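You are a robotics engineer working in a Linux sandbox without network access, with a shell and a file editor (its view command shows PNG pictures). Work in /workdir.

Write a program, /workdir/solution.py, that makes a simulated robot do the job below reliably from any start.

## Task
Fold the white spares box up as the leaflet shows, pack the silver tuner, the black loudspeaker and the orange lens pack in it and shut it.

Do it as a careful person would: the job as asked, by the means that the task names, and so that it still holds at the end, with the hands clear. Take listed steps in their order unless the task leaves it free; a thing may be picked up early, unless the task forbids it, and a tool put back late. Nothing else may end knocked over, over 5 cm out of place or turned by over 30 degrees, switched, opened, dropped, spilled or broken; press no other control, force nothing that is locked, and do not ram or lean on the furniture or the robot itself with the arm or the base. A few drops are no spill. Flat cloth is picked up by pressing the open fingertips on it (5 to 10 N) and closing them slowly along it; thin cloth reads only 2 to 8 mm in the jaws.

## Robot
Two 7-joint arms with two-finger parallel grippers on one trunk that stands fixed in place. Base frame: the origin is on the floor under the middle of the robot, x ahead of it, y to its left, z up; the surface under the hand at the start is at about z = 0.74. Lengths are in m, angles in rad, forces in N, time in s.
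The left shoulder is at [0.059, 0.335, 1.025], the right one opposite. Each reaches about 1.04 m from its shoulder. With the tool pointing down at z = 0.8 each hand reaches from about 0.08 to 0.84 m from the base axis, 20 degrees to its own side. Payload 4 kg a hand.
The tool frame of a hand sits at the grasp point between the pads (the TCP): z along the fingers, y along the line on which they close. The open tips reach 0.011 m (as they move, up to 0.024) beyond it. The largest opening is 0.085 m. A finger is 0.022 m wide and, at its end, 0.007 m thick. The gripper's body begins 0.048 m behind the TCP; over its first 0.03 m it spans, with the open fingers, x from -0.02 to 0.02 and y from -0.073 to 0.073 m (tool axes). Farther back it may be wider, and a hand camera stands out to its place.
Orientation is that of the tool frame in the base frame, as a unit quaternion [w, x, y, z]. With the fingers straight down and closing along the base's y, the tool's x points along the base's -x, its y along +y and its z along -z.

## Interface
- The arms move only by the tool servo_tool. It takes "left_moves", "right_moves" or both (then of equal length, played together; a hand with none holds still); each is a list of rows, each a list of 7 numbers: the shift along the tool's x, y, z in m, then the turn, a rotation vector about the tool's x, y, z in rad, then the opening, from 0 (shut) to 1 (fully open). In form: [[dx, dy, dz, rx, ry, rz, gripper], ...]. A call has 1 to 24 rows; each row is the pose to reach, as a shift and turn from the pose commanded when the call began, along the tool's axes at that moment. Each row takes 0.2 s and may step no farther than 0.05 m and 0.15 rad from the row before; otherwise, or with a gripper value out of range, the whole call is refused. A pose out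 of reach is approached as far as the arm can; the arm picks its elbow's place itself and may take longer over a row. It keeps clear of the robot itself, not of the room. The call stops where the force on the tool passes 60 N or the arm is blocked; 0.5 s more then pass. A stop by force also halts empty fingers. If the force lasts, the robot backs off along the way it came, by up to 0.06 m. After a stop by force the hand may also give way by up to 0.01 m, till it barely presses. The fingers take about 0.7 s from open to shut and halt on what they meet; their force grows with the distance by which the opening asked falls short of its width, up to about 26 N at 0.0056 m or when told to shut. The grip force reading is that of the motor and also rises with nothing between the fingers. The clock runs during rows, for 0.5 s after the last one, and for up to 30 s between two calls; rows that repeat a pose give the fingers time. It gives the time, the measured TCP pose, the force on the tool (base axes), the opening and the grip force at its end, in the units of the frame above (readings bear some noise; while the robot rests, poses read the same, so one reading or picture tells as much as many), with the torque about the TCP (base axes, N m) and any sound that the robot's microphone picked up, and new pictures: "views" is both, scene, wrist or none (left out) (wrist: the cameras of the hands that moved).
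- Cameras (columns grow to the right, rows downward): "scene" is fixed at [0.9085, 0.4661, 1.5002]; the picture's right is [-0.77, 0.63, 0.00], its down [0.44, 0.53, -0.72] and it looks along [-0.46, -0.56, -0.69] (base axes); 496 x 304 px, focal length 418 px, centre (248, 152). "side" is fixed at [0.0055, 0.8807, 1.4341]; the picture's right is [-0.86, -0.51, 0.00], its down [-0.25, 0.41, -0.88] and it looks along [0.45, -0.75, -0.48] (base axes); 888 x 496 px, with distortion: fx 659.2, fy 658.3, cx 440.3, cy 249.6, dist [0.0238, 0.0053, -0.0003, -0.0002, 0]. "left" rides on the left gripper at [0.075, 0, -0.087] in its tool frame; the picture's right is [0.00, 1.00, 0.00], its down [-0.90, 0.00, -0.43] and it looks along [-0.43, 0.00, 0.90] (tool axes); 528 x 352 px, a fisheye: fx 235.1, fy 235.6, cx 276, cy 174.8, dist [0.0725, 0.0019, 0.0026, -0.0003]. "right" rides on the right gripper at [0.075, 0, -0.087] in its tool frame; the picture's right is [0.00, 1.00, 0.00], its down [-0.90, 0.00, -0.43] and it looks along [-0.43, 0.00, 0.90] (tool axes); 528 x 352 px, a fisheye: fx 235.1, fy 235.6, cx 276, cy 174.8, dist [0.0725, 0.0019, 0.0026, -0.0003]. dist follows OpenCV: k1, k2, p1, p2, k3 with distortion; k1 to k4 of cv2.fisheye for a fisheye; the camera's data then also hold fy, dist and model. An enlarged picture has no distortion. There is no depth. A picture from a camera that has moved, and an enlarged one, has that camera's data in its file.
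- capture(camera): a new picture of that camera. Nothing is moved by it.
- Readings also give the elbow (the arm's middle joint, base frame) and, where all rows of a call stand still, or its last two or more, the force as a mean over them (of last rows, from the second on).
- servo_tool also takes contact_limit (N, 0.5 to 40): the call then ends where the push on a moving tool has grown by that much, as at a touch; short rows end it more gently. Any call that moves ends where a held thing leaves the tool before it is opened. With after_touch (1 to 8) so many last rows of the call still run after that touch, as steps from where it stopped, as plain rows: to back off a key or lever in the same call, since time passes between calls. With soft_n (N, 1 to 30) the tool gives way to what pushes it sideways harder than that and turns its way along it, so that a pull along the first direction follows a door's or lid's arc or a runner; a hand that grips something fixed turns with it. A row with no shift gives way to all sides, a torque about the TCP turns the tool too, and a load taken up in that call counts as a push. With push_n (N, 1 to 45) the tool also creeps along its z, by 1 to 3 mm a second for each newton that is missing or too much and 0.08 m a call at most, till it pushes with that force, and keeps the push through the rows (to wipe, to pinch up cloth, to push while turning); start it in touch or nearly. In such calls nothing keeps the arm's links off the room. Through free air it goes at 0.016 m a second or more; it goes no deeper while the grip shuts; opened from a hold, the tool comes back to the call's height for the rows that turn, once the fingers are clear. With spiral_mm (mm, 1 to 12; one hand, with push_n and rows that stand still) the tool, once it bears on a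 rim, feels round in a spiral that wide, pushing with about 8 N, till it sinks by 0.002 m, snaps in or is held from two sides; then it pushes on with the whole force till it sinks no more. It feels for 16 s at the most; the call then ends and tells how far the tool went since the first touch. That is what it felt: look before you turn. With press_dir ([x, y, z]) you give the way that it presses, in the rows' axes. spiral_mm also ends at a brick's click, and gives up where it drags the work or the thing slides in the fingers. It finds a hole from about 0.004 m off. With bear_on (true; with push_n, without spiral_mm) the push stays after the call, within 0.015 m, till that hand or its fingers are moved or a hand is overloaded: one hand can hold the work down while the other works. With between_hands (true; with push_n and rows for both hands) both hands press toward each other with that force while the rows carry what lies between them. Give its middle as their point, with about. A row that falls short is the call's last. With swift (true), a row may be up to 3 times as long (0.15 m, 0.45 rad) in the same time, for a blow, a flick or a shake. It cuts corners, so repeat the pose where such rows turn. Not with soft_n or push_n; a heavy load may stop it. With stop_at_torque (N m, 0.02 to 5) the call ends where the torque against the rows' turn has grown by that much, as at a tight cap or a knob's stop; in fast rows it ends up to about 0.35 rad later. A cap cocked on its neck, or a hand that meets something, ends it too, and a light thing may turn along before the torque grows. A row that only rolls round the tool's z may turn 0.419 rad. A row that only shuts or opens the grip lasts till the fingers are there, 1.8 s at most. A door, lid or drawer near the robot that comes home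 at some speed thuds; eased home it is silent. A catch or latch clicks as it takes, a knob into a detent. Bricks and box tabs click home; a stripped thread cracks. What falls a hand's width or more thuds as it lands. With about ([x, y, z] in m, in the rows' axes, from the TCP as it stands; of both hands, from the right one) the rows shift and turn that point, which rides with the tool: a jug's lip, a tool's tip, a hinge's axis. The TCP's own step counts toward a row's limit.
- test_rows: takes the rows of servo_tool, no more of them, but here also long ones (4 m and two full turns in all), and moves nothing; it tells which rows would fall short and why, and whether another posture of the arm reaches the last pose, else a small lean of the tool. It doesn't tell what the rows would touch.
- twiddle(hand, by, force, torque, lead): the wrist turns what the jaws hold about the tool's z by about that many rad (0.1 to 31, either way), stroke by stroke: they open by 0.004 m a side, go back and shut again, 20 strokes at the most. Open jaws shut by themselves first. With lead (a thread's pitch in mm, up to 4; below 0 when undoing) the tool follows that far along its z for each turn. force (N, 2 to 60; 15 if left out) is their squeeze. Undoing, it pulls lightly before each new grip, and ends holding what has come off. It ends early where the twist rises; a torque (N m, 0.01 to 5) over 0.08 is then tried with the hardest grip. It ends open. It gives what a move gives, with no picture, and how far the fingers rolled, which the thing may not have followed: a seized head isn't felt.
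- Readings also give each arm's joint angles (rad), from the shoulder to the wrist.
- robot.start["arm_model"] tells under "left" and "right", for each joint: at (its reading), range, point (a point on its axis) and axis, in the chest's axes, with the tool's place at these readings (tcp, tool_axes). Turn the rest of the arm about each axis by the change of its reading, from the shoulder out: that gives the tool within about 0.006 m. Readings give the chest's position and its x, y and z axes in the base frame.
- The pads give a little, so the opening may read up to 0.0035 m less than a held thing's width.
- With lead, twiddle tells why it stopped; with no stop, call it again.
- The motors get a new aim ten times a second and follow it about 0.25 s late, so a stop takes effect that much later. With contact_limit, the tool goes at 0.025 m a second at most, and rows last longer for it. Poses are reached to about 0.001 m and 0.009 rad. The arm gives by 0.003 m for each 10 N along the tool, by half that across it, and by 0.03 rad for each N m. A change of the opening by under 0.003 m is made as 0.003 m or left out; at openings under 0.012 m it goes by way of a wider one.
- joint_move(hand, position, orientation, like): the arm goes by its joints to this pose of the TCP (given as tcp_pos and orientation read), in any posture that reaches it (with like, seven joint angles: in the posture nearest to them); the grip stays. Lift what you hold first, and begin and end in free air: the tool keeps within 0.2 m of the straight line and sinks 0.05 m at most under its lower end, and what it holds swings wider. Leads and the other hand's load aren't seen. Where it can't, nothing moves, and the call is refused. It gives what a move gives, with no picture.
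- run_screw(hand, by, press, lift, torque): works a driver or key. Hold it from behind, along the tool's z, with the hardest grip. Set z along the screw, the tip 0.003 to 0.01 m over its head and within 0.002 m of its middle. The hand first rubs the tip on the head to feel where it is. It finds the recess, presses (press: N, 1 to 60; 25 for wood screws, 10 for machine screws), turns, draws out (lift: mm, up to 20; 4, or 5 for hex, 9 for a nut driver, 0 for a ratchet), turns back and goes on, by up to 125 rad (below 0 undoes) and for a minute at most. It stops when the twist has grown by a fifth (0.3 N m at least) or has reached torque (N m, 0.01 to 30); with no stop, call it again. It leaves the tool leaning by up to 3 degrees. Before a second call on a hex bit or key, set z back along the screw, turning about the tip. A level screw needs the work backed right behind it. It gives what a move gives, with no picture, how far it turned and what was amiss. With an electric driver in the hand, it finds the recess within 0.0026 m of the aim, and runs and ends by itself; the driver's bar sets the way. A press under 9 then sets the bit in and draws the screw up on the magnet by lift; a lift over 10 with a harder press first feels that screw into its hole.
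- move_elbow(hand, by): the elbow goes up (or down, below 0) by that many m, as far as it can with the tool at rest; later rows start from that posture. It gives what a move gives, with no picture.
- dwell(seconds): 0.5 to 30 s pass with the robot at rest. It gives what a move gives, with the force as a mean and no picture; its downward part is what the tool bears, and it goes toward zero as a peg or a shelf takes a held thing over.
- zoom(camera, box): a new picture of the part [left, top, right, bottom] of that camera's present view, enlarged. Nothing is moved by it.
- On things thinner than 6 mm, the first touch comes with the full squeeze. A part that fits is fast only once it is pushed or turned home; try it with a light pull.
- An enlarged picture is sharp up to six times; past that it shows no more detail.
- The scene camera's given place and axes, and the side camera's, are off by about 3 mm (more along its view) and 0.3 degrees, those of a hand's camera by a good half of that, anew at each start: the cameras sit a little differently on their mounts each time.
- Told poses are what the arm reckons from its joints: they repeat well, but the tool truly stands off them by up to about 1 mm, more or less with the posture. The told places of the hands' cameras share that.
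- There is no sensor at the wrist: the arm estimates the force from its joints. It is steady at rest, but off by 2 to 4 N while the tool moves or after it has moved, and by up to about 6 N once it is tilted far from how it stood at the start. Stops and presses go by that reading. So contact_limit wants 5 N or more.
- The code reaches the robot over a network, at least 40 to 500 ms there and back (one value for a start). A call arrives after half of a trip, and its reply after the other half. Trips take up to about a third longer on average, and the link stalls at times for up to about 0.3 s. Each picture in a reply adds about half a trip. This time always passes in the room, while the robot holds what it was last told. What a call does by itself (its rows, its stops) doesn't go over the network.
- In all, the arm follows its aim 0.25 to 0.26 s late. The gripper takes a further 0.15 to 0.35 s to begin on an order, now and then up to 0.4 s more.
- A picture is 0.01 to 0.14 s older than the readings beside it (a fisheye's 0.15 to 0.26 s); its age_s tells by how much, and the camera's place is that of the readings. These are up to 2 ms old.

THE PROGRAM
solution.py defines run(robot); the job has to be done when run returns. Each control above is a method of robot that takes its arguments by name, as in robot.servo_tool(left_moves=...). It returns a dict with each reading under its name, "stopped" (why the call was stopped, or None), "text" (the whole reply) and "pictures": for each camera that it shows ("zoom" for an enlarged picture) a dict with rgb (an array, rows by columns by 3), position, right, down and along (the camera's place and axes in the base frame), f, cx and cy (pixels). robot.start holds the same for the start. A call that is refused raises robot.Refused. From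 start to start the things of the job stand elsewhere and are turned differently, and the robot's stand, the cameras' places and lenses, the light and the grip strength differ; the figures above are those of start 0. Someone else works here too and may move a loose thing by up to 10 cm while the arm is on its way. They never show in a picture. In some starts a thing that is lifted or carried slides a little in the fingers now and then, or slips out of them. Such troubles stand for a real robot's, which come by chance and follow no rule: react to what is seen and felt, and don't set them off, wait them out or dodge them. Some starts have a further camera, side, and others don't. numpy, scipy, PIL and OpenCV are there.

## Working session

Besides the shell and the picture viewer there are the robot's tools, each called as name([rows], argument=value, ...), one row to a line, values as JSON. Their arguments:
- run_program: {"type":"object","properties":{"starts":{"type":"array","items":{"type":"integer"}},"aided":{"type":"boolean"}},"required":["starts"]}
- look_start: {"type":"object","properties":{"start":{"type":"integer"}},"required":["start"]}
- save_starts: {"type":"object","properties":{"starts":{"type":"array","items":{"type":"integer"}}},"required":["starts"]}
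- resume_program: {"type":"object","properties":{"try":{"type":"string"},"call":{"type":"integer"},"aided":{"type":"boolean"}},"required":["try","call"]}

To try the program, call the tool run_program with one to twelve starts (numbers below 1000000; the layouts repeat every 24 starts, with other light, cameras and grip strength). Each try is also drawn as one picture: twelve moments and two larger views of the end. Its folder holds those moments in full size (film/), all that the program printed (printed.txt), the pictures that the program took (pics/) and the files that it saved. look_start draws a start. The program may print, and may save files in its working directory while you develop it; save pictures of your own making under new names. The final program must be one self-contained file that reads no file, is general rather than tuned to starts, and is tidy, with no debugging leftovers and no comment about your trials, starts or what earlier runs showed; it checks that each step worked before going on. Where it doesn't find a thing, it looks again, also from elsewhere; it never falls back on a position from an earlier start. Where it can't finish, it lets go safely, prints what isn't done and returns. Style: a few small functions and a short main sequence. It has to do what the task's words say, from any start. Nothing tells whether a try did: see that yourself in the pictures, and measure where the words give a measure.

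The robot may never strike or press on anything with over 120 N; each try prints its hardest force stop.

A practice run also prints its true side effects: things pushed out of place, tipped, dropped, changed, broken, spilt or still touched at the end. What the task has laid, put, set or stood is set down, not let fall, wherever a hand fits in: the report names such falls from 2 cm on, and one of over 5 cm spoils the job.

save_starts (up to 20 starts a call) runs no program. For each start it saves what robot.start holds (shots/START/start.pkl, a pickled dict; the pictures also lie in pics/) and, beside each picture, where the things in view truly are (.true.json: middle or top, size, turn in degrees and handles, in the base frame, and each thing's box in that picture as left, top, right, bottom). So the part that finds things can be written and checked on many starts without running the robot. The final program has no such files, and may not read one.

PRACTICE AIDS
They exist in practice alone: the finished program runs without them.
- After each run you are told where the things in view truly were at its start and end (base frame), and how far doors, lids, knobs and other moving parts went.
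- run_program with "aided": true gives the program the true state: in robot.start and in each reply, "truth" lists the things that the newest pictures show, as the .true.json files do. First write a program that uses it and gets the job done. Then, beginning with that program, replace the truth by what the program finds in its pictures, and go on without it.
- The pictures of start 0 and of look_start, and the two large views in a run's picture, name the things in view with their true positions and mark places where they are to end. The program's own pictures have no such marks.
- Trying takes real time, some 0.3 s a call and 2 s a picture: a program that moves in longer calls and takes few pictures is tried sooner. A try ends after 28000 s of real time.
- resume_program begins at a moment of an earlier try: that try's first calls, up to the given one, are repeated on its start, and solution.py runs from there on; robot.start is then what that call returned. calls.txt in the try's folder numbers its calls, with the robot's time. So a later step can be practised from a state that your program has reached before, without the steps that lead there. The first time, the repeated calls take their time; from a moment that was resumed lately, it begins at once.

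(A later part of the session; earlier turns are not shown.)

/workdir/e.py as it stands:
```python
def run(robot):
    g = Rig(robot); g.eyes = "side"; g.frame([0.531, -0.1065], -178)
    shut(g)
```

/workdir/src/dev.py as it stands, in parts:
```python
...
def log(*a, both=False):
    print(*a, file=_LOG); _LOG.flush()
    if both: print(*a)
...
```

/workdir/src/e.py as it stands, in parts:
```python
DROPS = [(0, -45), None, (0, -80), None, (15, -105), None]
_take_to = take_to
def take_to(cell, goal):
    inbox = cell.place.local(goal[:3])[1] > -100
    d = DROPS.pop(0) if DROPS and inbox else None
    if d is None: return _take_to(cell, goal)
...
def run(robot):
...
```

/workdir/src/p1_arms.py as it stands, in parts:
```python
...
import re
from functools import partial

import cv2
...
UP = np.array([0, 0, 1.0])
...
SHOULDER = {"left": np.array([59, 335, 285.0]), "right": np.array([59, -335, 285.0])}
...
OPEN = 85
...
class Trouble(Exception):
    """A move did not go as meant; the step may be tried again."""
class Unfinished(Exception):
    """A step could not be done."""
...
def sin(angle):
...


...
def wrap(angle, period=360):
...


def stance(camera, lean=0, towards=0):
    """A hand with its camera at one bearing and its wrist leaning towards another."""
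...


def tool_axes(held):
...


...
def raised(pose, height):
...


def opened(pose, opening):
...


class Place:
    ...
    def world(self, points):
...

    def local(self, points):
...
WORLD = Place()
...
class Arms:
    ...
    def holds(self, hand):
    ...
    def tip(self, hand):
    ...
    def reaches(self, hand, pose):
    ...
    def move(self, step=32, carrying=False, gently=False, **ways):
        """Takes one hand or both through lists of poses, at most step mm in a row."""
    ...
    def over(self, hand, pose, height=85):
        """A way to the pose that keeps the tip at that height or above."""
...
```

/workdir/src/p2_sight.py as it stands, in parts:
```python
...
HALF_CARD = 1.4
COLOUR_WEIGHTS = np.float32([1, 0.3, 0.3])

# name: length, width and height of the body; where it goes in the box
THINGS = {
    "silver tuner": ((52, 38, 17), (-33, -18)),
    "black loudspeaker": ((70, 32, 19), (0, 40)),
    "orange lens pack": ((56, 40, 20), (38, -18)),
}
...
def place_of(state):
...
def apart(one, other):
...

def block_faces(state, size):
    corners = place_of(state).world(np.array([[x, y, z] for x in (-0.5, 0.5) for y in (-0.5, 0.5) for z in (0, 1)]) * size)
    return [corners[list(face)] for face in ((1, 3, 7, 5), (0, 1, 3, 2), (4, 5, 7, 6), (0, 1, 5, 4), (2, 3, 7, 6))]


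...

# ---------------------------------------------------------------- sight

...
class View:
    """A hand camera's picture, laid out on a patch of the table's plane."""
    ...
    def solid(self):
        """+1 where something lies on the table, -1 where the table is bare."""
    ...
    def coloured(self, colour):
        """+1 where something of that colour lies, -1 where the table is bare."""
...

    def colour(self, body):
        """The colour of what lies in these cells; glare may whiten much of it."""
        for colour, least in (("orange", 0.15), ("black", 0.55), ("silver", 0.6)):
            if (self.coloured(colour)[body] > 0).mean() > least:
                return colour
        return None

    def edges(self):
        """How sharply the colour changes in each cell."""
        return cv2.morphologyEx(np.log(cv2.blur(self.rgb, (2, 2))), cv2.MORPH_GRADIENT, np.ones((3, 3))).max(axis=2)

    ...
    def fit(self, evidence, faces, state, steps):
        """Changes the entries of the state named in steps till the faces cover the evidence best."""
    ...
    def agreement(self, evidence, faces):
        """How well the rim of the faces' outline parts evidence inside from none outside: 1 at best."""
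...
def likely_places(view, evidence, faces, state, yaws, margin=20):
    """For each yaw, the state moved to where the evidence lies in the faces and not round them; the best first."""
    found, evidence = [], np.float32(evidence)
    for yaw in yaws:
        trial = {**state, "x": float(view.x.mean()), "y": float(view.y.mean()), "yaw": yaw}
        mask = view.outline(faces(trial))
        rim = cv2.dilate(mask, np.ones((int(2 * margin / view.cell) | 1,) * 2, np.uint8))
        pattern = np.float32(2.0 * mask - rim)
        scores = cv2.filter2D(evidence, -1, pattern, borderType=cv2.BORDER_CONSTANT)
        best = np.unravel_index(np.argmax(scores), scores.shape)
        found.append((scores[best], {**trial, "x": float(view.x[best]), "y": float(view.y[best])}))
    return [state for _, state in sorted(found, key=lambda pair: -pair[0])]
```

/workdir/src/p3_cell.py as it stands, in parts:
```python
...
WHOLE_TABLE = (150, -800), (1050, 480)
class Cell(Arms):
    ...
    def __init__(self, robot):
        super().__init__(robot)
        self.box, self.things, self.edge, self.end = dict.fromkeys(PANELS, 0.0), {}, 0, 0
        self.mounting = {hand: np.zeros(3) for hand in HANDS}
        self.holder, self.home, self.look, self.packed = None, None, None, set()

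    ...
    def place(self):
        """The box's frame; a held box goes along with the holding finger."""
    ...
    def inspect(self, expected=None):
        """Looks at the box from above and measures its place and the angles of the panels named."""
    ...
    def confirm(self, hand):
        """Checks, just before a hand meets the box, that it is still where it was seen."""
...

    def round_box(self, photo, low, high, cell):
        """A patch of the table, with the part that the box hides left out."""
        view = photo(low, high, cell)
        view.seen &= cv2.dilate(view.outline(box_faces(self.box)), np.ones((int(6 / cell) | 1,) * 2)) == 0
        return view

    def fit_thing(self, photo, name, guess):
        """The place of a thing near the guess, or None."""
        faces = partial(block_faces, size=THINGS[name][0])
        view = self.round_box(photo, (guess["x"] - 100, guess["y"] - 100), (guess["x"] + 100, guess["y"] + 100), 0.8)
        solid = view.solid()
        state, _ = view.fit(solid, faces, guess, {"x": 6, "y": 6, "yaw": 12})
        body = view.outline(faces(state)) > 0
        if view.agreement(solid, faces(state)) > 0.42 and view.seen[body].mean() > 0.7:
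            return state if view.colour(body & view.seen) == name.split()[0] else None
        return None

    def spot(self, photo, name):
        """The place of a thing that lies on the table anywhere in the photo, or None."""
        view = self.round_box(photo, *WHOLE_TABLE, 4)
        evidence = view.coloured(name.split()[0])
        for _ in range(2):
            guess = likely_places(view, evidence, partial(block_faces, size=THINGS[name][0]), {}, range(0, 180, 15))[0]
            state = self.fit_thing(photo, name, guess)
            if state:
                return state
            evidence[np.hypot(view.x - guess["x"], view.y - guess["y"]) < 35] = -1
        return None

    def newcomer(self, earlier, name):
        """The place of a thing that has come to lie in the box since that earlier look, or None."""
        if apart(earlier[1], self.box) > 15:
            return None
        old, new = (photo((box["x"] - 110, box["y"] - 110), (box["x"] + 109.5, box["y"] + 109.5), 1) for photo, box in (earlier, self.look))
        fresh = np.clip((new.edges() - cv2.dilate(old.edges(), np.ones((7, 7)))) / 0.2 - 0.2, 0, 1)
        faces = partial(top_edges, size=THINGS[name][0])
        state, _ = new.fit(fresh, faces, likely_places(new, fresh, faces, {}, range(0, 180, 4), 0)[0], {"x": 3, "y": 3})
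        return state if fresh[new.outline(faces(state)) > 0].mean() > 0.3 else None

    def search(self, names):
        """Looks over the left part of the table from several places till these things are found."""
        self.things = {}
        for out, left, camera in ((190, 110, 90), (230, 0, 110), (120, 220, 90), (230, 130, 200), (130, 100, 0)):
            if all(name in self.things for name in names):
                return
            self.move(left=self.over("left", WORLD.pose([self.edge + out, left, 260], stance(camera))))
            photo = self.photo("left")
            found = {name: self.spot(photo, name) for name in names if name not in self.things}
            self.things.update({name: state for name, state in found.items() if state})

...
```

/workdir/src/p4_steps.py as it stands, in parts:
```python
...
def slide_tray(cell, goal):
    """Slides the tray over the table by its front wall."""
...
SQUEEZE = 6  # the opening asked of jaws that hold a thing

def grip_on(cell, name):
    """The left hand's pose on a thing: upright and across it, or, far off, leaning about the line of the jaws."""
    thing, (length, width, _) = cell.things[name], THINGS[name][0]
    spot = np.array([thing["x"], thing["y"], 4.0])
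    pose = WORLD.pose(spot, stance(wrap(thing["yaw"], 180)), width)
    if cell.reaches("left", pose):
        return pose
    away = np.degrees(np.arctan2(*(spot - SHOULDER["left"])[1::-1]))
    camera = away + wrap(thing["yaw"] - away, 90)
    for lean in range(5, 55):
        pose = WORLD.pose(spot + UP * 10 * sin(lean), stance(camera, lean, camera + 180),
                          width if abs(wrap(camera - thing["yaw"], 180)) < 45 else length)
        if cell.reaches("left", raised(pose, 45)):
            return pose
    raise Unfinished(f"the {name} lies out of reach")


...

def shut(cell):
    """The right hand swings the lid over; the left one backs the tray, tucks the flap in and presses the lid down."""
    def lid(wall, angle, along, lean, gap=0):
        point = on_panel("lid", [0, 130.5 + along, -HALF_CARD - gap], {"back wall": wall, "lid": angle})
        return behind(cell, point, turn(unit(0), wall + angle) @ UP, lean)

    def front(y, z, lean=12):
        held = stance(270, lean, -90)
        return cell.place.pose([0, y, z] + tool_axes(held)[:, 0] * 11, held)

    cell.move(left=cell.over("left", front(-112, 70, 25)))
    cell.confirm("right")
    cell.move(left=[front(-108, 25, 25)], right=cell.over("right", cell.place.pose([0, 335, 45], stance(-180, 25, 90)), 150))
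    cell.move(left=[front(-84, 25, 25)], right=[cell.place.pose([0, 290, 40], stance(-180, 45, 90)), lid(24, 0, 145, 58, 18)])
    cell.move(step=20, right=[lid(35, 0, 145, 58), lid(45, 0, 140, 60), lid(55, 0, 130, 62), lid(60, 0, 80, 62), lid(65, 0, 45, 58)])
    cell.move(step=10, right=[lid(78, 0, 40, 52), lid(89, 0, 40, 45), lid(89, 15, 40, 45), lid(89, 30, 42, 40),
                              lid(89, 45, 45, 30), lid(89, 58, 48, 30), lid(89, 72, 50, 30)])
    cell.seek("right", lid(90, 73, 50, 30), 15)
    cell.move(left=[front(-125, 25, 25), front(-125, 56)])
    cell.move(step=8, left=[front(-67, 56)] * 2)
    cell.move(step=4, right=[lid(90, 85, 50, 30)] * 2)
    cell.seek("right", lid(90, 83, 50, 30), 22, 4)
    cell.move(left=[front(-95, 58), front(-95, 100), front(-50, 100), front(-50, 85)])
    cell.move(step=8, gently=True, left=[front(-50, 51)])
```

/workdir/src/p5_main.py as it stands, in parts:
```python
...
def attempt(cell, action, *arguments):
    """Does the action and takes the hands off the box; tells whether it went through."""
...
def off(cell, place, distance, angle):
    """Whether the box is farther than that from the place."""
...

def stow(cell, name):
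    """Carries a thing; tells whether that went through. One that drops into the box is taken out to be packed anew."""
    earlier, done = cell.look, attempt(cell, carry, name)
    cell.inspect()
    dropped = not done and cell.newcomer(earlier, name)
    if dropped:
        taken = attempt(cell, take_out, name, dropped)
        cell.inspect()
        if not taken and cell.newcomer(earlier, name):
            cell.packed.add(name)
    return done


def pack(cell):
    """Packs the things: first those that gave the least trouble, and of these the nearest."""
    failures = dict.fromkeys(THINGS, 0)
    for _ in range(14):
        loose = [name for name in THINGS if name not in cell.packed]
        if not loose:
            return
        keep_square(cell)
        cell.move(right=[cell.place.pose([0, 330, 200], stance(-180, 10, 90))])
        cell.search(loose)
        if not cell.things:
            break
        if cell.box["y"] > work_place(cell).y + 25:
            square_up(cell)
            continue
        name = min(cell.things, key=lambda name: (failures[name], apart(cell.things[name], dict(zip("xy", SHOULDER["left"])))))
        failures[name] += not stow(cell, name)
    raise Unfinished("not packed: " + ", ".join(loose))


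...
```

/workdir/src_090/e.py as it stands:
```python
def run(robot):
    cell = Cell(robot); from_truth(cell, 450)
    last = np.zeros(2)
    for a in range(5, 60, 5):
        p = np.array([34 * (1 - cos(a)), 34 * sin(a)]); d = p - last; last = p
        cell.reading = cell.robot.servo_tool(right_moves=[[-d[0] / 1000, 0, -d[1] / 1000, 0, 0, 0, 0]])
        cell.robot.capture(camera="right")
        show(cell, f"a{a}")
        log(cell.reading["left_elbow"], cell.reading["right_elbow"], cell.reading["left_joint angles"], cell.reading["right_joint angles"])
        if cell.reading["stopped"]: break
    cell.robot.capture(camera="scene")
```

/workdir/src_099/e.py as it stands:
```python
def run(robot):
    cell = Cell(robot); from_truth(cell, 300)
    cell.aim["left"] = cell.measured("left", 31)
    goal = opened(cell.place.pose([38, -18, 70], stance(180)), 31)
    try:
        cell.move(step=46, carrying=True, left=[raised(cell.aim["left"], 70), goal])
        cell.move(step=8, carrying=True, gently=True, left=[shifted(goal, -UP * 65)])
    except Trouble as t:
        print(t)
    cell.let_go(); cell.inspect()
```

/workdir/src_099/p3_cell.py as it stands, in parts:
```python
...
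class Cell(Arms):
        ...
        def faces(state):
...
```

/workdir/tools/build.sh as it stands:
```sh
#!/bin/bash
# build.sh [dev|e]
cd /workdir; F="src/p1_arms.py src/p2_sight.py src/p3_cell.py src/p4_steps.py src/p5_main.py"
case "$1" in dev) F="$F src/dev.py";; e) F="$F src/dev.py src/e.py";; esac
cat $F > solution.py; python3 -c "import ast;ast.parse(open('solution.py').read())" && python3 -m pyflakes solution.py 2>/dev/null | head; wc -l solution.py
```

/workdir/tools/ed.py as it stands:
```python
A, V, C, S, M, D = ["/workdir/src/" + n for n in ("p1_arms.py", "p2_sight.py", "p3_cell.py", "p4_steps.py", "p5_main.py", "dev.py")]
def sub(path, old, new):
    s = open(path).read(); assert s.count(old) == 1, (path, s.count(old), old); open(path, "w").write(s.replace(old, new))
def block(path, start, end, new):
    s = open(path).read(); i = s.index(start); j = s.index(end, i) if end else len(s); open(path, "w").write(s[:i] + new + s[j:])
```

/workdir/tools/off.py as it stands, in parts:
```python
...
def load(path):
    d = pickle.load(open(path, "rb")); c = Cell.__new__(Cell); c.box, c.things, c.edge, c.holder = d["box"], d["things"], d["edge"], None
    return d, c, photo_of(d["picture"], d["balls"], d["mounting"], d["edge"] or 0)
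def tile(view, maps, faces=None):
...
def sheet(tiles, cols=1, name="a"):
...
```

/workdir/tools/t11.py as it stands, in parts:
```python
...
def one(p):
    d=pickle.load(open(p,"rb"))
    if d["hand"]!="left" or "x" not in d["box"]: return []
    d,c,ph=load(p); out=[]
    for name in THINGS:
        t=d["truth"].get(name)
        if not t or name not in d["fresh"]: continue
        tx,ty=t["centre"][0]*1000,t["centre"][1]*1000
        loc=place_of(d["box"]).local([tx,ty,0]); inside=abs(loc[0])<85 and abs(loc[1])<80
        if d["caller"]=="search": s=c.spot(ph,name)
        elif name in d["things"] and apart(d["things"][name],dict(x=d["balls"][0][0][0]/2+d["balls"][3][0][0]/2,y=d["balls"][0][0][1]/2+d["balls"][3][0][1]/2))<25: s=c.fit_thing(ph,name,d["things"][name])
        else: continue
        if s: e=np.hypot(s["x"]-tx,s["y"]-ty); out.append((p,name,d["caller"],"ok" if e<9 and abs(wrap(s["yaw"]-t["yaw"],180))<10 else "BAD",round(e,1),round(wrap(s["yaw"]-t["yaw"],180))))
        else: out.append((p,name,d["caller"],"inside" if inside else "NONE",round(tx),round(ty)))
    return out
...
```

View /workdir/view/a.png

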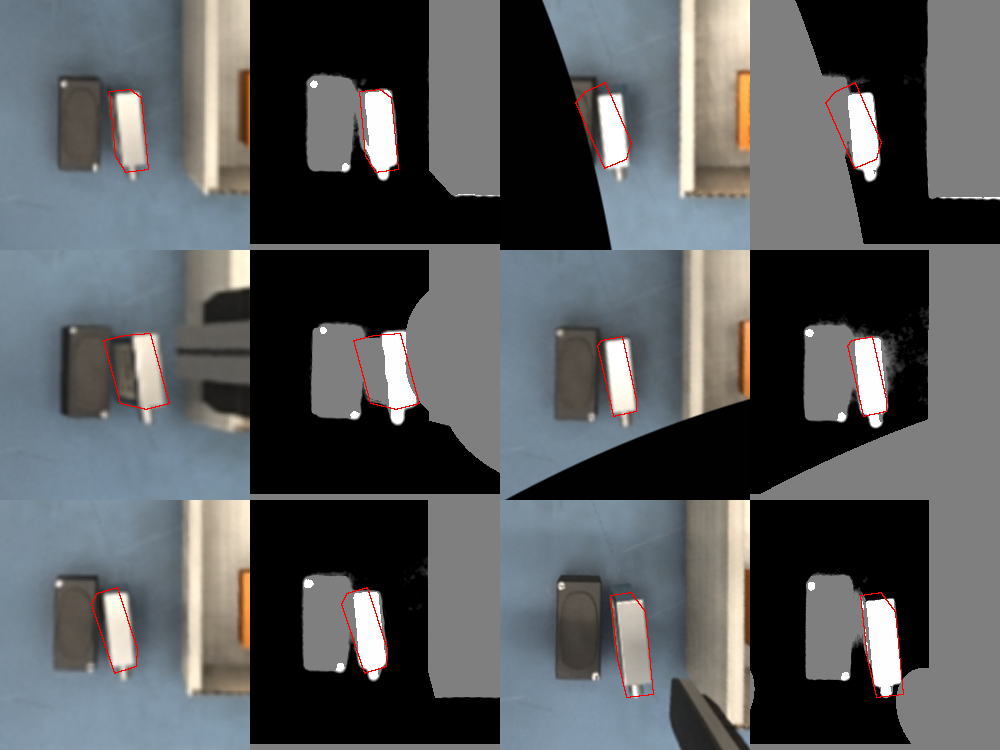

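```bash
cd /workdir; python3 - <<'E'
import sys; sys.path.insert(0,'tools')
from ed import *
block(V,"def block_faces(","# ---------------------------------------------------------------- sight",'''def block_faces(state):
    """The faces of a thing, its top first."""
    corners = np.array([[x, y, z] for x in (-0.5, 0.5) for y in (-0.5, 0.5) for z in (0, 1)]) * state["size"]
    corners = place_of(state).world(corners + UP * state["z"])
    return [corners[list(face)] for face in ((1, 3, 7, 5), (0, 1, 3, 2), (4, 5, 7, 6), (0, 1, 5, 4), (2, 3, 7, 6))]


def top_edges(state):
    top = block_faces(state)[0]
    return [top[[corner - 1, corner]] for corner in range(4)]


def lying(name):
    """The ways in which a thing may lie: flat or, after a fall, on its side."""
    length, width, height = THINGS[name][0]
    return [{"size": (length, width, height), "z": 0}, {"size": (length, height, width), "z": 0}]


''')
sub(A,"from functools import partial\n","")
block(V,"    def colour(self, body):","    def edges(",'''    def shows(self, colour, faces):
        """Whether the faces outline a thing of that colour, rather than part of something larger."""
        outline = self.outline(faces) > 0
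        body, own = outline & self.seen, self.coloured(colour) > 0
        if body.sum() < 0.7 * outline.sum() or self.agreement(self.solid(), faces) < 0.42:
            return False
        _, patches = cv2.connectedComponents(np.uint8(own))
        colours = (name for name, least in LEAST_SHARE.items() if (self.coloured(name)[body] > 0).mean() > least)
        return next(colours, None) == colour and np.isin(patches, patches[body & own]).sum() < 1.7 * outline.sum()

''')
sub(V,"COLOUR_WEIGHTS = np.float32([1, 0.3, 0.3])\n",'''COLOUR_WEIGHTS = np.float32([1, 0.3, 0.3])
LEAST_SHARE = {"orange": 0.15, "black": 0.55, "silver": 0.6}  # glare may whiten much of a thing
''')
block(C,"    def fit_thing(self","    def search(self",'''    def fit_thing(self, photo, name, guess):
        """The place of a thing near the guess, or None."""
        view = self.round_box(photo, (guess["x"] - 100, guess["y"] - 100), (guess["x"] + 100, guess["y"] + 100), 0.8)
        colour = name.split()[0]
        evidence = (view.solid() + view.coloured(colour)) / 2
        for shape in lying(name):
            state, _ = view.fit(evidence, block_faces, {**guess, **shape}, {"x": 6, "y": 6, "yaw": 12})
            if view.shows(colour, block_faces(state)):
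                return state
        return None

    def spot(self, photo, name):
        """The place of a thing that lies on the table anywhere in the photo, or None."""
        view = self.round_box(photo, *WHOLE_TABLE, 4)
        evidence = view.coloured(name.split()[0])
        for shape in lying(name):
            state = self.fit_thing(photo, name, likely_places(view, evidence, block_faces, shape, range(0, 180, 15))[0])
            if state:
                return state
        return None

    def newcomer(self, earlier, name):
        """The place of a thing that has come to lie in the box since that earlier look, or None."""
        if apart(earlier[1], self.box) > 15:
            return None
        old, new = (photo((box["x"] - 110, box["y"] - 110), (box["x"] + 109.5, box["y"] + 109.5), 1)
                    for photo, box in (earlier, self.look))
        fresh = np.clip((new.edges() - cv2.dilate(old.edges(), np.ones((7, 7)))) / 0.2 - 0.2, 0, 1)
        guesses = (likely_places(new, fresh, top_edges, {**shape, "z": 3}, range(0, 180, 4), 0)[0] for shape in lying(name))
        state, _ = max((new.fit(fresh, top_edges, guess, {"x": 3, "y": 3}) for guess in guesses), key=lambda fit: fit[1])
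        return state if fresh[new.outline(top_edges(state)) > 0].mean() > 0.3 else None

''')
block(S,"def grip_on(cell, name):","def shut(cell):",'''def gaping(grip):
    return opened(grip, grip[6] + 28 if grip[6] < 45 else OPEN)


def finger_room(cell, name, grip):
    """How far the fingers, gaping round a thing, keep from the box's walls and from the other things; 14 is plenty."""
    fingers = grip[:3] + np.outer([-0.5, 0.5], tool_axes(grip[3:6])[:, 1]) * gaping(grip)[6]

    def outside(place, length, width, *_):
        return (abs(place.local(fingers)[:, :2]) - [length / 2, width / 2]).max(axis=1)

    return min(14, *abs(outside(cell.place, 174, 158)) - 15,
               *(outside(place_of(thing), *thing["size"]).min() for other, thing in cell.things.items() if other != name))


def grip_on(cell, name):
    """The left hand's pose on a thing: upright, across it if there is room; far off, leaning about the jaws' line."""
    thing, (length, width, _) = cell.things[name], THINGS[name][0]
    spot = np.array([thing["x"], thing["y"], thing["z"] + 4.0])
    grips = [WORLD.pose(spot, stance(wrap(thing["yaw"] + across, 180)), size) for across, size in ((0, width), (90, length))]
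    if cell.reaches("left", grips[0]):
        return max(grips, key=lambda grip: finger_room(cell, name, grip))
    away = np.degrees(np.arctan2(*(spot - SHOULDER["left"])[1::-1]))
    camera = away + wrap(thing["yaw"] - away, 90)
    for lean in range(5, 55):
        pose = WORLD.pose(spot + UP * 10 * sin(lean), stance(camera, lean, camera + 180),
                          width if abs(wrap(camera - thing["yaw"], 180)) < 45 else length)
        if cell.reaches("left", raised(pose, 45)):
            return pose
    raise Unfinished(f"the {name} lies out of reach")


def grasp(cell, grip):
    """Comes down round a thing and grips it."""
    cell.move(left=cell.over("left", raised(gaping(grip), 60), 75))
    cell.move(step=8, gently=True, left=[gaping(grip)])
    if cell.tip("left")[2] > grip[2] + 7:
        raise Trouble("a finger came down on something")
    cell.move(left=[opened(grip, SQUEEZE)] * 5)
    if not cell.holds("left"):
        raise Trouble("nothing is in the jaws")


def take_to(cell, goal):
    """Takes the thing in the left hand to the goal, by way of the box's front, and lowers it till it bears."""
    front = cell.place.world([0, -130, 70])
    cell.move(step=25, carrying=True, left=[raised(cell.aim["left"], 70), np.array([*front, *goal[3:]]), raised(goal, 70)])
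    cell.confirm("right")
    cell.move(step=8, carrying=True, gently=True, left=[goal])
    if cell.tip("left")[2] > goal[2] + 26:
        raise Trouble("something is in the way")
    if not cell.holds("left"):
        raise Trouble("the thing has slipped")


def clear_spot(cell, name, grip):
    """The pose that sets a thing down in front of the box, away from the others."""
    def room(spot):
        return min([90] + [apart(thing, dict(zip("xy", spot))) for other, thing in cell.things.items() if other != name])

    height = grip[2] - cell.things[name]["z"] - 2
    return np.array([*max((cell.place.world([x, -165, height]) for x in (0, -70, 50, -130)), key=room), *grip[3:]])


def move_thing(cell, name):
    """Puts a thing in its place in the box or, from a grip that doesn't fit in there, down in front of the box."""
    grip = grip_on(cell, name)
    fits = not grip[4:6].any() and grip[6] < 45
    goal = cell.place.pose([*THINGS[name][1], 5], stance(180)) if fits else clear_spot(cell, name, grip)
    grasp(cell, grip)
    try:
        take_to(cell, opened(goal, SQUEEZE))
    except Trouble:
        if cell.holds("left"):
            cell.move(step=25, carrying=True, left=cell.over("left", opened(raised(grip, 60), SQUEEZE), 70))
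            cell.move(step=8, gently=True, left=[opened(grip, SQUEEZE)])
        raise
    if fits:
        cell.packed.add(name)


def carry(cell, name):
    """Takes a last look at a thing on the table and moves it."""
    cell.move(left=cell.over("left", opened(raised(grip_on(cell, name), 75), OPEN)))
    seen = cell.fit_thing(cell.photo("left"), name, cell.things[name])
    if not seen:
        raise Trouble(f"the {name} is no longer there")
    cell.things[name] = seen
    move_thing(cell, name)


''')
block(M,"def stow(cell, name):","def pack(",'''def stow(cell, name):
    """Carries a thing and tells whether that went through; one that drops into the box is taken up again."""
    earlier, done = cell.look, attempt(cell, carry, name)
    cell.inspect()
    dropped = not done and cell.newcomer(earlier, name)
    if dropped:
        cell.things[name] = dropped
        moved = attempt(cell, move_thing, name)
        cell.inspect()
        if not moved and cell.newcomer(earlier, name):
            cell.packed.add(name)
    return done


''')
E
sed -i 's/fresh"\]: continue$/fresh"]: continue/' tools/t11.py; sh tools/build.sh e;  python3 tools/t11.py 089 09 100 103 | cut -c1-80 | head -50; python3 tools/t14.py 089 09 100
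```

```text
1307 solution.py
Counter({'ok': 390, 'inside': 163, 'NONE': 74, 'BAD': 14})
089_start17/photo239 silver tuner search NONE 768 -82
089_start17/photo251 silver tuner search NONE 766 -88
089_start17/photo263 silver tuner search NONE 763 -94
089_start17/photo265 silver tuner search BAD 5.1 -13
089_start17/photo276 silver tuner search NONE 761 -99
089_start17/photo288 silver tuner search NONE 759 -105
089_start17/photo301 silver tuner search NONE 756 -110
089_start6/photo005 silver tuner search BAD 9.4 1
090_start16/photo007 black loudspeaker search NONE 589 147
090_start16/photo009 black loudspeaker search NONE 589 147
090_start16/photo208 silver tuner pick_up BAD 9.6 2
100_start28/photo007 silver tuner search BAD 10.8 -4
100_start28/photo183 silver tuner search BAD 11.3 1
100_start28/photo200 silver tuner search BAD 11.4 -4
100_start28/photo216 silver tuner search BAD 11.0 2
100_start32/photo007 silver tuner search BAD 9.4 1
100_start32/photo179 silver tuner search BAD 9.5 0
100_start32/photo195 silver tuner search BAD 9.7 0
100_start32/photo195 orange lens pack search BAD 4.6 -22
103_start28/photo009 silver tuner search BAD 10.3 2
103_start28/photo035 silver tuner search BAD 10.6 2
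103_start28/photo051 silver tuner search BAD 11.1 -1
103_start28/photo066 silver tuner search NONE 450 113
103_start28/photo068 silver tuner search NONE 450 113
103_start28/photo068 black loudspeaker search NONE 454 148
103_start28/photo070 silver tuner search NONE 450 113
103_start28/photo073 silver tuner search NONE 450 113
103_start28/photo075 silver tuner search NONE 450 113
103_start28/photo086 silver tuner search NONE 450 113
103_start28/photo088 silver tuner search NONE 450 113
103_start28/photo088 black loudspeaker search NONE 454 148
103_start28/photo090 silver tuner search NONE 450 113
103_start28/photo093 silver tuner search NONE 450 113
103_start28/photo095 silver tuner search NONE 450 113
103_start28/photo106 silver tuner search NONE 450 113
103_start28/photo108 silver tuner search NONE 450 113
103_start28/photo108 black loudspeaker search NONE 454 148
103_start28/photo110 silver tuner search NONE 450 113
103_start28/photo113 silver tuner search NONE 450 113
103_start28/photo115 silver tuner search NONE 450 113
103_start28/photo126 silver tuner search NONE 450 112
103_start28/photo128 silver tuner search NONE 450 112
103_start28/photo128 black loudspeaker search NONE 454 148
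103_start28/photo130 silver tuner search NONE 450 112
103_start28/photo133 silver tuner search NONE 450 112
103_start28/photo135 silver tuner search NONE 450 112
103_start28/photo146 silver tuner search NONE 449 110
103_start28/photo148 silver tuner search NONE 449 110
103_start28/photo148 black loudspeaker search NONE 454 148
375
095_start23/photo230 black loudspeaker [630, 190, 87] [761, 3]
```

```bash
cd /workdir; python3 - <<'E'
import sys; sys.path.insert(0,'tools')
from ed import *
block(V,"def lying(name):","# ---------------------------------------------------------------- sight","")
sub(V,'''        rim = cv2.dilate(mask, np.ones((int(2 * margin / view.cell) | 1,) * 2, np.uint8))
        pattern = np.float32(2.0 * mask - rim)
''','''        rim = cv2.dilate(mask, np.ones((int(2 * margin / view.cell) | 1,) * 2, np.uint8)) - mask
        pattern = np.float32(mask - rim * (mask.sum() / max(mask.sum(), rim.sum())))
''')
sub(C,"    def round_box(self",'''    def shapes(self, name):
        """The ways in which a thing may lie: flat or, once it has been handled, on its side."""
        length, width, height = THINGS[name][0]
        sizes = [(length, width, height), (length, height, width)]
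        return [{"size": size, "z": 0} for size in sizes[:1 + (name in self.handled)]]

    def round_box(self''')
s=open(C).read().replace("in lying(name)","in self.shapes(name)"); open(C,"w").write(s)
sub(C,"self.holder, self.home, self.look, self.packed = None, None, None, set()","self.holder, self.home, self.look = None, None, None\n        self.handled, self.packed = set(), set()")
sub(S,"    grasp(cell, grip)\n    try:","    cell.handled.add(name)\n    grasp(cell, grip)\n    try:")
sub("/workdir/tools/off.py",'d["edge"], None\n','d["edge"], None; c.handled = set(THINGS) if "/103" in path else set()\n')
E
sh tools/build.sh e;  python3 tools/t11.py 089 09 100 103 | cut -c1-80 | grep -vE "103_start28/photo(1[2-9]|2)|tuner .* BAD (9|1[01])" | head -50; python3 tools/t14.py 089 09 100
```

```text
1309 solution.py
Counter({'ok': 387, 'inside': 163, 'NONE': 78, 'BAD': 13})
089_start17/photo239 silver tuner search NONE 768 -82
089_start17/photo251 silver tuner search NONE 766 -88
089_start17/photo263 silver tuner search NONE 763 -94
089_start17/photo265 silver tuner search BAD 5.1 -13
089_start17/photo276 silver tuner search NONE 761 -99
089_start17/photo288 silver tuner search NONE 759 -105
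089_start17/photo301 silver tuner search NONE 756 -110
090_start16/photo007 black loudspeaker search NONE 589 147
090_start16/photo009 silver tuner search NONE 728 106
100_start32/photo007 orange lens pack search NONE 692 31
100_start32/photo179 orange lens pack search NONE 692 31
100_start32/photo195 orange lens pack search NONE 692 31
100_start32/photo214 orange lens pack search NONE 692 31
103_start28/photo066 silver tuner search NONE 450 113
103_start28/photo068 silver tuner search NONE 450 113
103_start28/photo068 black loudspeaker search NONE 454 148
103_start28/photo070 silver tuner search NONE 450 113
103_start28/photo073 silver tuner search NONE 450 113
103_start28/photo075 silver tuner search NONE 450 113
103_start28/photo086 silver tuner search NONE 450 113
103_start28/photo088 silver tuner search NONE 450 113
103_start28/photo088 black loudspeaker search NONE 454 148
103_start28/photo090 silver tuner search NONE 450 113
103_start28/photo093 silver tuner search NONE 450 113
103_start28/photo095 silver tuner search NONE 450 113
103_start28/photo106 silver tuner search NONE 450 113
103_start28/photo108 silver tuner search NONE 450 113
103_start28/photo108 black loudspeaker search NONE 454 148
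103_start28/photo110 silver tuner search NONE 450 113
103_start28/photo113 silver tuner search NONE 450 113
103_start28/photo115 silver tuner search NONE 450 113
375
```

```bash
cd /workdir; cat > tools/t15.py <<'E'
"""trace spot(): run/photoNNN:name"""
import sys; sys.path.insert(0, "/workdir/tools")
from off import *
T=[]
old=View.shows
def shows(v,colour,faces):
    r=old(v,colour,faces); o=v.outline(faces)>0; body=o&v.seen; own=v.coloured(colour)>0; _,P=cv2.connectedComponents(np.uint8(own))
    print("   ",r,"at",faces[0].mean(0).round(),f"seen {body.sum()/o.sum():.2f} agr {v.agreement(v.solid(),faces):.2f}",[round(float((v.coloured(n)[body]>0).mean()),2) for n in LEAST_SHARE],f"patch {np.isin(P,P[body&own]).sum()/o.sum():.2f}")
    T.append(cv2.resize(tile(v,[v.coloured(colour)],faces),None,fx=.7,fy=.7)); return r
View.shows=shows
for p,name in [a.split(":") for a in sys.argv[1:]]:
    name=[n for n in THINGS if name in n][0]
    d,c,ph = load(f"/workdir/runs/{p}.pkl"); print(p,d["truth"][name]["centre"]); c.spot(ph,name)
sheet(T,3)
E
python3 tools/t15.py 103_start28/photo066:tuner 100_start32/photo007:lens 090_start16/photo009:tuner 090_start16/photo007:loud 089_start17/photo239:tuner
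```

```text
103_start28/photo066 [0.45, 0.113, 0.759]
    False at [805. 134.  17.] seen 1.00 agr 0.01 [0.0, 0.0, 1.0] patch 4.77
    False at [821. 136.  38.] seen 1.00 agr 0.00 [0.0, 0.0, 1.0] patch 4.89
    False at [817. 130.  17.] seen 1.00 agr 0.00 [0.0, 0.0, 1.0] patch 4.43
    False at [804. 146.  38.] seen 1.00 agr 0.13 [0.0, 0.0, 1.0] patch 5.05
100_start32/photo007 [0.692, 0.031, 0.75]
    False at [694.  28.  20.] seen 1.00 agr 0.40 [0.82, 0.03, 0.05] patch 0.96
090_start16/photo009 [0.728, 0.106, 0.748]
    False at [900. 405.  17.] seen 0.99 agr 0.24 [0.0, 0.0, 1.0] patch 1.67
090_start16/photo007 [0.589, 0.147, 0.749]
    False at [868.  14.  19.] seen 1.00 agr 0.44 [0.85, 0.02, 0.05] patch 0.06
089_start17/photo239 [0.768, -0.082, 0.748]
    False at [788. 270.  17.] seen 1.00 agr 0.11 [0.0, 0.0, 1.0] patch 2.53
```

View /workdir/view/a.png

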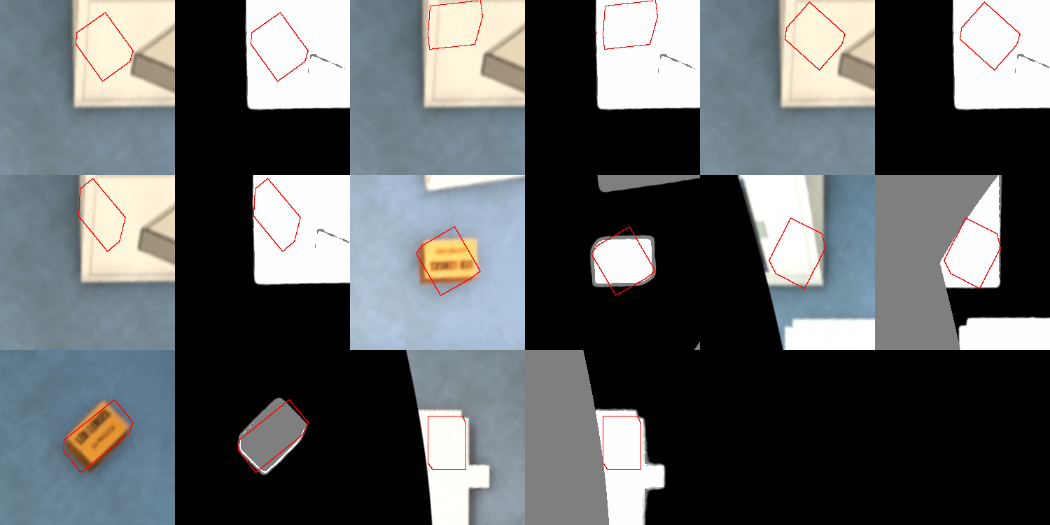

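```bash
cd /workdir; python3 - <<'E'
import sys; sys.path.insert(0,'tools')
from ed import *
block(C,"    def fit_thing(self","    def newcomer(self",'''    def fit_thing(self, photo, name, guess):
        """The place of a thing near the guess, or None."""
        view = self.round_box(photo, (guess["x"] - 100, guess["y"] - 100), (guess["x"] + 100, guess["y"] + 100), 0.8)
        colour = name.split()[0]
        evidence = (view.solid() + view.coloured(colour)) / 2
        for shape in self.shapes(name):
            fits = (view.fit(evidence, block_faces, {**guess, **shape, "yaw": yaw}, {"x": 6, "y": 6, "yaw": 12})
                    for yaw in range(0, 180, 45))
            state, _ = max(fits, key=lambda fit: fit[1])
            if view.shows(colour, block_faces(state)):
                return state
        return None

    def spot(self, photo, name):
        """The place of a thing that lies in full view anywhere on the table, or None."""
        view = photo(*WHOLE_TABLE, 4)
        own = np.uint8(self.round_box(photo, *WHOLE_TABLE, 4).coloured(name.split()[0]) > 0)
        hidden = ~view.seen & (view.x > self.edge + 8)
        *_, sizes, middles = cv2.connectedComponentsWithStats(cv2.morphologyEx(own, cv2.MORPH_OPEN, np.ones((2, 2))) | hidden)
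        guesses = [dict(zip("xy", view.low + middle * view.cell))
                   for middle, size in zip(middles, sizes[:, cv2.CC_STAT_AREA] * view.cell ** 2) if 400 < size < 6500]
        guesses.sort(key=lambda guess: apart(guess, self.box))
        return next(filter(None, (self.fit_thing(photo, name, guess) for guess in guesses)), None)

''')
block(V,"def likely_places(","\n\n\n\n" if False else None,'''def likely_places(view, evidence, faces, state, yaws, margin=20):
    """For each yaw, the state moved to where the evidence lies in the faces and not round them; the best first."""
    found, evidence = [], np.float32(evidence)
    for yaw in yaws:
        trial = {**state, "x": float(view.x.mean()), "y": float(view.y.mean()), "yaw": yaw}
        mask = view.outline(faces(trial))
        rim = cv2.dilate(mask, np.ones((int(2 * margin / view.cell) | 1,) * 2, np.uint8))
        scores = cv2.filter2D(evidence, -1, np.float32(2.0 * mask - rim), borderType=cv2.BORDER_CONSTANT)
        best = np.unravel_index(np.argmax(scores), scores.shape)
        found.append((scores[best], {**trial, "x": float(view.x[best]), "y": float(view.y[best])}))
    return [state for _, state in sorted(found, key=lambda pair: -pair[0])]


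''')
E
sh tools/build.sh e; time python3 tools/t11.py 089 09 100 103 | cut -c1-80 | grep -vE "103_start28/photo(1[0-9]|2)|tuner .* BAD (9|1[01])" | head -50; python3 tools/t14.py 089 09 100 103
```

```text
1311 solution.py
Counter({'ok': 432, 'inside': 162, 'NONE': 31, 'BAD': 16})
089_start17/photo263 silver tuner search NONE 763 -94
089_start17/photo265 silver tuner search BAD 4.2 -10
089_start17/photo276 silver tuner search NONE 761 -99
089_start17/photo288 silver tuner search NONE 759 -105
089_start17/photo301 silver tuner search NONE 756 -110
090_start16/photo007 black loudspeaker search NONE 589 147
100_start32/photo197 silver tuner search NONE 499 118
103_start28/photo068 silver tuner search NONE 450 113
103_start28/photo068 black loudspeaker search NONE 454 148
103_start28/photo070 silver tuner search NONE 450 113
103_start28/photo088 silver tuner search NONE 450 113
103_start28/photo088 black loudspeaker search NONE 454 148
103_start28/photo090 silver tuner search NONE 450 113
549
090_start17/photo250 silver tuner [535, 34, 26] [569, -63]
real	0m17.325s
user	0m28.935s
sys	0m1.806s
```

```bash
cd /workdir; python3 - <<'E'
import pickle
d=pickle.load(open('runs/090_start17/photo250.pkl','rb'))
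for n in ('silver tuner','black loudspeaker','orange lens pack'): print(n,d['truth'][n]['centre'],n in d['fresh'])
print(d['box']['x'],d['box']['y'],d['place'])
E
python3 tools/t15.py 090_start17/photo250:tuner 100_start32/photo197:tuner 103_start28/photo{066,073,075}:tuner
```

```text
silver tuner [0.569, -0.063, 0.764] True
black loudspeaker [0.523, -0.089, 0.752] True
orange lens pack [0.559, 0.092, 0.75] True
557.9268835246288 -62.74823441085283 (np.float64(506.3812642427096), np.float64(-52.096473618145374), np.float64(204.87539018272))
090_start17/photo250 [0.569, -0.063, 0.764]
    True at [535.  34.  17.] seen 0.70 agr 0.50 [0.13, 0.24, 0.62] patch 0.58
100_start32/photo197 [0.499, 0.118, 0.748]
103_start28/photo066 [0.45, 0.113, 0.759]
    False at [457. 128.  17.] seen 1.00 agr 0.30 [0.0, 0.56, 0.38] patch 0.57
    True at [452. 114.  38.] seen 1.00 agr 0.66 [0.0, 0.12, 0.83] patch 0.88
103_start28/photo073 [0.45, 0.113, 0.759]
    False at [459. 133.  17.] seen 1.00 agr 0.21 [0.0, 0.62, 0.37] patch 0.58
    True at [454. 116.  38.] seen 1.00 agr 0.48 [0.0, 0.09, 0.9] patch 1.03
103_start28/photo075 [0.45, 0.113, 0.759]
    False at [453. 134.  17.] seen 1.00 agr 0.27 [0.0, 0.6, 0.37] patch 0.53
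    True at [451. 117.  38.] seen 1.00 agr 0.61 [0.0, 0.08, 0.88] patch 0.91
```

View /workdir/view/a.png

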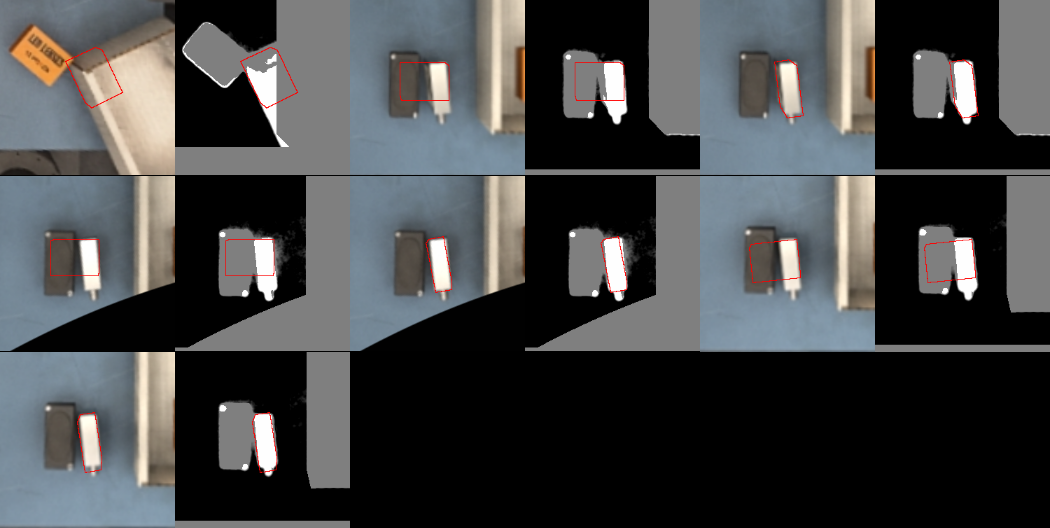

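```bash
cd /workdir; python3 - <<'E'
import sys; sys.path.insert(0,'tools')
from ed import *
sub(S,'''75), OPEN)))
    seen = ''','''75), OPEN)))
    cell.confirm("right")
    seen = ''')
sub("/workdir/src/e.py","DROPS = [(0, -45), None, (0, -80), None, (15, -105), None]","DROPS = [(0, -45), (0, -80), (10, -72), None, (15, -105), None]")
E
cat > tools/pk.sh <<'E'
#!/bin/bash
# pk.sh runprefix : short packing log
cat $(ls -d /workdir/runs/$1* | tail -1)/log.txt | sed -E 's/R\[[^ ]* ?//; s/ guess [-0-9,]+//' | grep -E "NEWCOMER|EXC|grasp:.*w[0-9]+g|take_to.*,[0-9]\]F|came|slide_tray.*w3[0-9]|THING.*err.*,-?[0-9][0-9]$" | cut -c1-${2:-120}
E
sh tools/build.sh e
```

```text
1312 solution.py
```

resume_program(try="100_start28", call=180, aided=true)

```text
start 28: the program ran to its end; ended at 791 s after 156 calls; force stops 0; side effects: none; picture: runs/104_start28/film.png
truly, at the start (base frame, m): white spares box middle [0.526, -0.114, 0.741], turned 152.0 degrees; silver tuner middle [0.684, 0.224, 0.748], turned -95.0 degrees; white spares box inside top [0.525, -0.116, 0.743], turned 152.0 degrees; black loudspeaker middle [0.485, 0.15, 0.749], turned -88.0 degrees; orange lens pack middle [0.567, 0.155, 0.75], turned -45.0 degrees; white spares box back wall middle [0.475, -0.208, 0.741], turned to -0.0 degrees (shut 90.0, open 0.0); white spares box left side middle [0.624, -0.167, 0.741], turned to 0.0 degrees (shut 90.0, open 0.0); white spares box left back ear middle [0.573, -0.26, 0.741], turned to 0.0 degrees (shut 90.0, open 0.0); white spares box right side middle [0.428, -0.062, 0.741], turned to 0.0 degrees (shut 90.0, open 0.0); white spares box front wall middle [0.576, -0.021, 0.741], turned to -0.0 degrees (shut 90.0,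 open 0.0); white spares box right back ear middle [0.378, -0.155, 0.741], turned to 0.0 degrees (shut 90.0, open 0.0); white spares box wall top middle [0.59, 0.004, 0.741], turned to -0.0 degrees (shut 90.0, open 0.0); white spares box left front ear middle [0.675, -0.072, 0.741], turned to -0.0 degrees (shut 90.0, open 0.0); black panel frame middle [0.466, 0.415, 0.744], turned -90.0 degrees; white spares box lid middle [0.428, -0.297, 0.741], turned to 0.0 degrees (shut 90.0, open 0.0); white spares box right front ear middle [0.479, 0.033, 0.741], turned to -0.0 degrees (shut 90.0, open 0.0)
truly, at the end (base frame, m): white spares box middle [0.508, -0.157, 0.741], turned 180.0 degrees; silver tuner middle [0.499, -0.093, 0.762], turned 180.0 degrees; white spares box inside top [0.508, -0.158, 0.743], turned 180.0 degrees; black loudspeaker middle [0.508, -0.196, 0.752], turned 0.0 degrees; orange lens pack middle [0.468, -0.137, 0.763], turned -1.0 degrees; white spares box right lid wing middle [0.429, -0.348, 0.812], turned to 100.1 degrees (shut 90.0, open 0.0); white spares box right back ear middle [0.449, -0.237, 0.766], turned to 86.2 degrees (shut 90.0, open 0.0); white spares box lid middle [0.508, -0.353, 0.793], turned to -1.3 degrees (shut 90.0, open 0.0); white spares box right side middle [0.422, -0.157, 0.766], turned to 89.9 degrees (shut 90.0, open 0.0); white spares box back wall middle [0.508, -0.261, 0.752], turned to 25.2 degrees (shut 90.0, open 0.0); white spares box lid flap middle [0.508, -0.428, 0.844], turned to 51.6 degrees (shut 90.0, open 0.0); white spares box left lid wing middle [0.587, -0.348, 0.812], turned to 100.7 degrees (shut 90.0, open 0.0); white spares box left back ear middle [0.567, -0.236, 0.766], turned to 88.6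 degrees (shut 90.0, open 0.0); white spares box wall top middle [0.508, -0.078, 0.791], turned to 84.5 degrees (shut 90.0, open 0.0); white spares box front wall middle [0.508, -0.075, 0.766], turned to 89.4 degrees (shut 90.0, open 0.0); white spares box inner wall middle [0.508, -0.082, 0.767], turned to 94.6 degrees (shut 90.0, open 0.0)
truly, parts that move: white spares box back wall turns from 90 (shut) to 0 (open) degrees: -0 at the start, -0 to 26.4 on the way, 25.2 at the end; white spares box left side turns from 90 (shut) to 0 (open) degrees: 0 at the start, 0 to 89.9 on the way, 89.9 at the end; white spares box left back ear turns from 90 (shut) to 0 (open) degrees: 0 at the start, 0 to 89 on the way, 88.6 at the end; white spares box right side turns from 90 (shut) to 0 (open) degrees: 0 at the start, 0 to 89.9 on the way, 89.9 at the end; white spares box front wall turns from 90 (shut) to 0 (open) degrees: -0 at the start, -0 to 90.5 on the way, 89.4 at the end; white spares box right back ear turns from 90 (shut) to 0 (open) degrees: 0 at the start, 0 to 86.6 on the way, 86.2 at the end; white spares box wall top turns from 90 (shut) to 0 (open) degrees: -0 at the start, -0 to 90.4 on the way, 84.5 at the end; white spares box left front ear turns from 90 (shut) to 0 (open) degrees: -0 at the start, -0 to 90 on the way, 89.6 at the end
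carry: test drop
carry: test drop
carry: test drop
move_thing: the box has been moved
carry: test drop
```

```bash
cd /workdir; sh tools/pk.sh 104 | head -60
```

```text
[16] 440s grasp:974: L[18,-165,4]F[0,-1,-1]w32g25 box[0,3,1]y0t0 
NEWCOMER black loudspeaker [  1. -46.   0.] 176 true [  1. -45.  12.] -4.0 0
[26] 469s grasp:974: L[2,-46,7]F[0,1,-2]w70g26 box[0,2,1]y0t0 
[29] 476s take_to:984: L[50,-165,4]F[0,-1,3]w70g26 box[0,2,1]y0t0 
[44] 514s grasp:974: L[-63,-172,4]F[1,1,0]w40g26 box[0,2,1]y0t0 
NEWCOMER orange lens pack None None true [ -1. -93.  20.] 0.0 90
[58] 552s slide_tray:698: L[2,-78,75]F[-1,1,-1]w35 box[0,2,1]y0t0 
[62] 558s slide_tray:704: L[-6,-3,25]F[0,0,-1]w35 box[-9,75,1]y0t0 
[75] 585s grasp:974: L[-172,-315,4]F[1,-1,-1]w38g26 box[0,1,1]y0t0 
NEWCOMER silver tuner [ -1. -64.   0.] 4 true [  6. -51.  22.] -167.0 90
[84] 611s grasp:974: L[1,-64,8]F[0,-1,1]w26g26 box[-5,6,1]y4t0 
NEWCOMER silver tuner [  1. -73.   0.] 4 true [  9. -62.  22.] -176.0 90
[102] 654s grasp:974: L[47,-246,4]F[-1,0,-1]w32g26 box[0,1,1]y0t0 
NEWCOMER black loudspeaker None None true [  17. -103.    9.] 0.0 0
[114] 689s slide_tray:698: L[1,-78,76]F[0,2,0]w35 box[1,2,1]y0t0 
[132] 732s grasp:974: L[2,-234,5]F[-2,0,0]w20g26 box[0,3,1]y0t0 
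[135] 739s take_to:984: L[40,-18,8]F[2,-3,4]w20g26 box[0,3,1]y0t0 
[149] 774s grasp:974: L[15,-164,5]F[1,0,-2]w32g26 box[1,3,1]y0t0 
[152] 782s take_to:984: L[1,41,8]F[0,-1,4]w32g26 box[1,3,1]y0t0 
```

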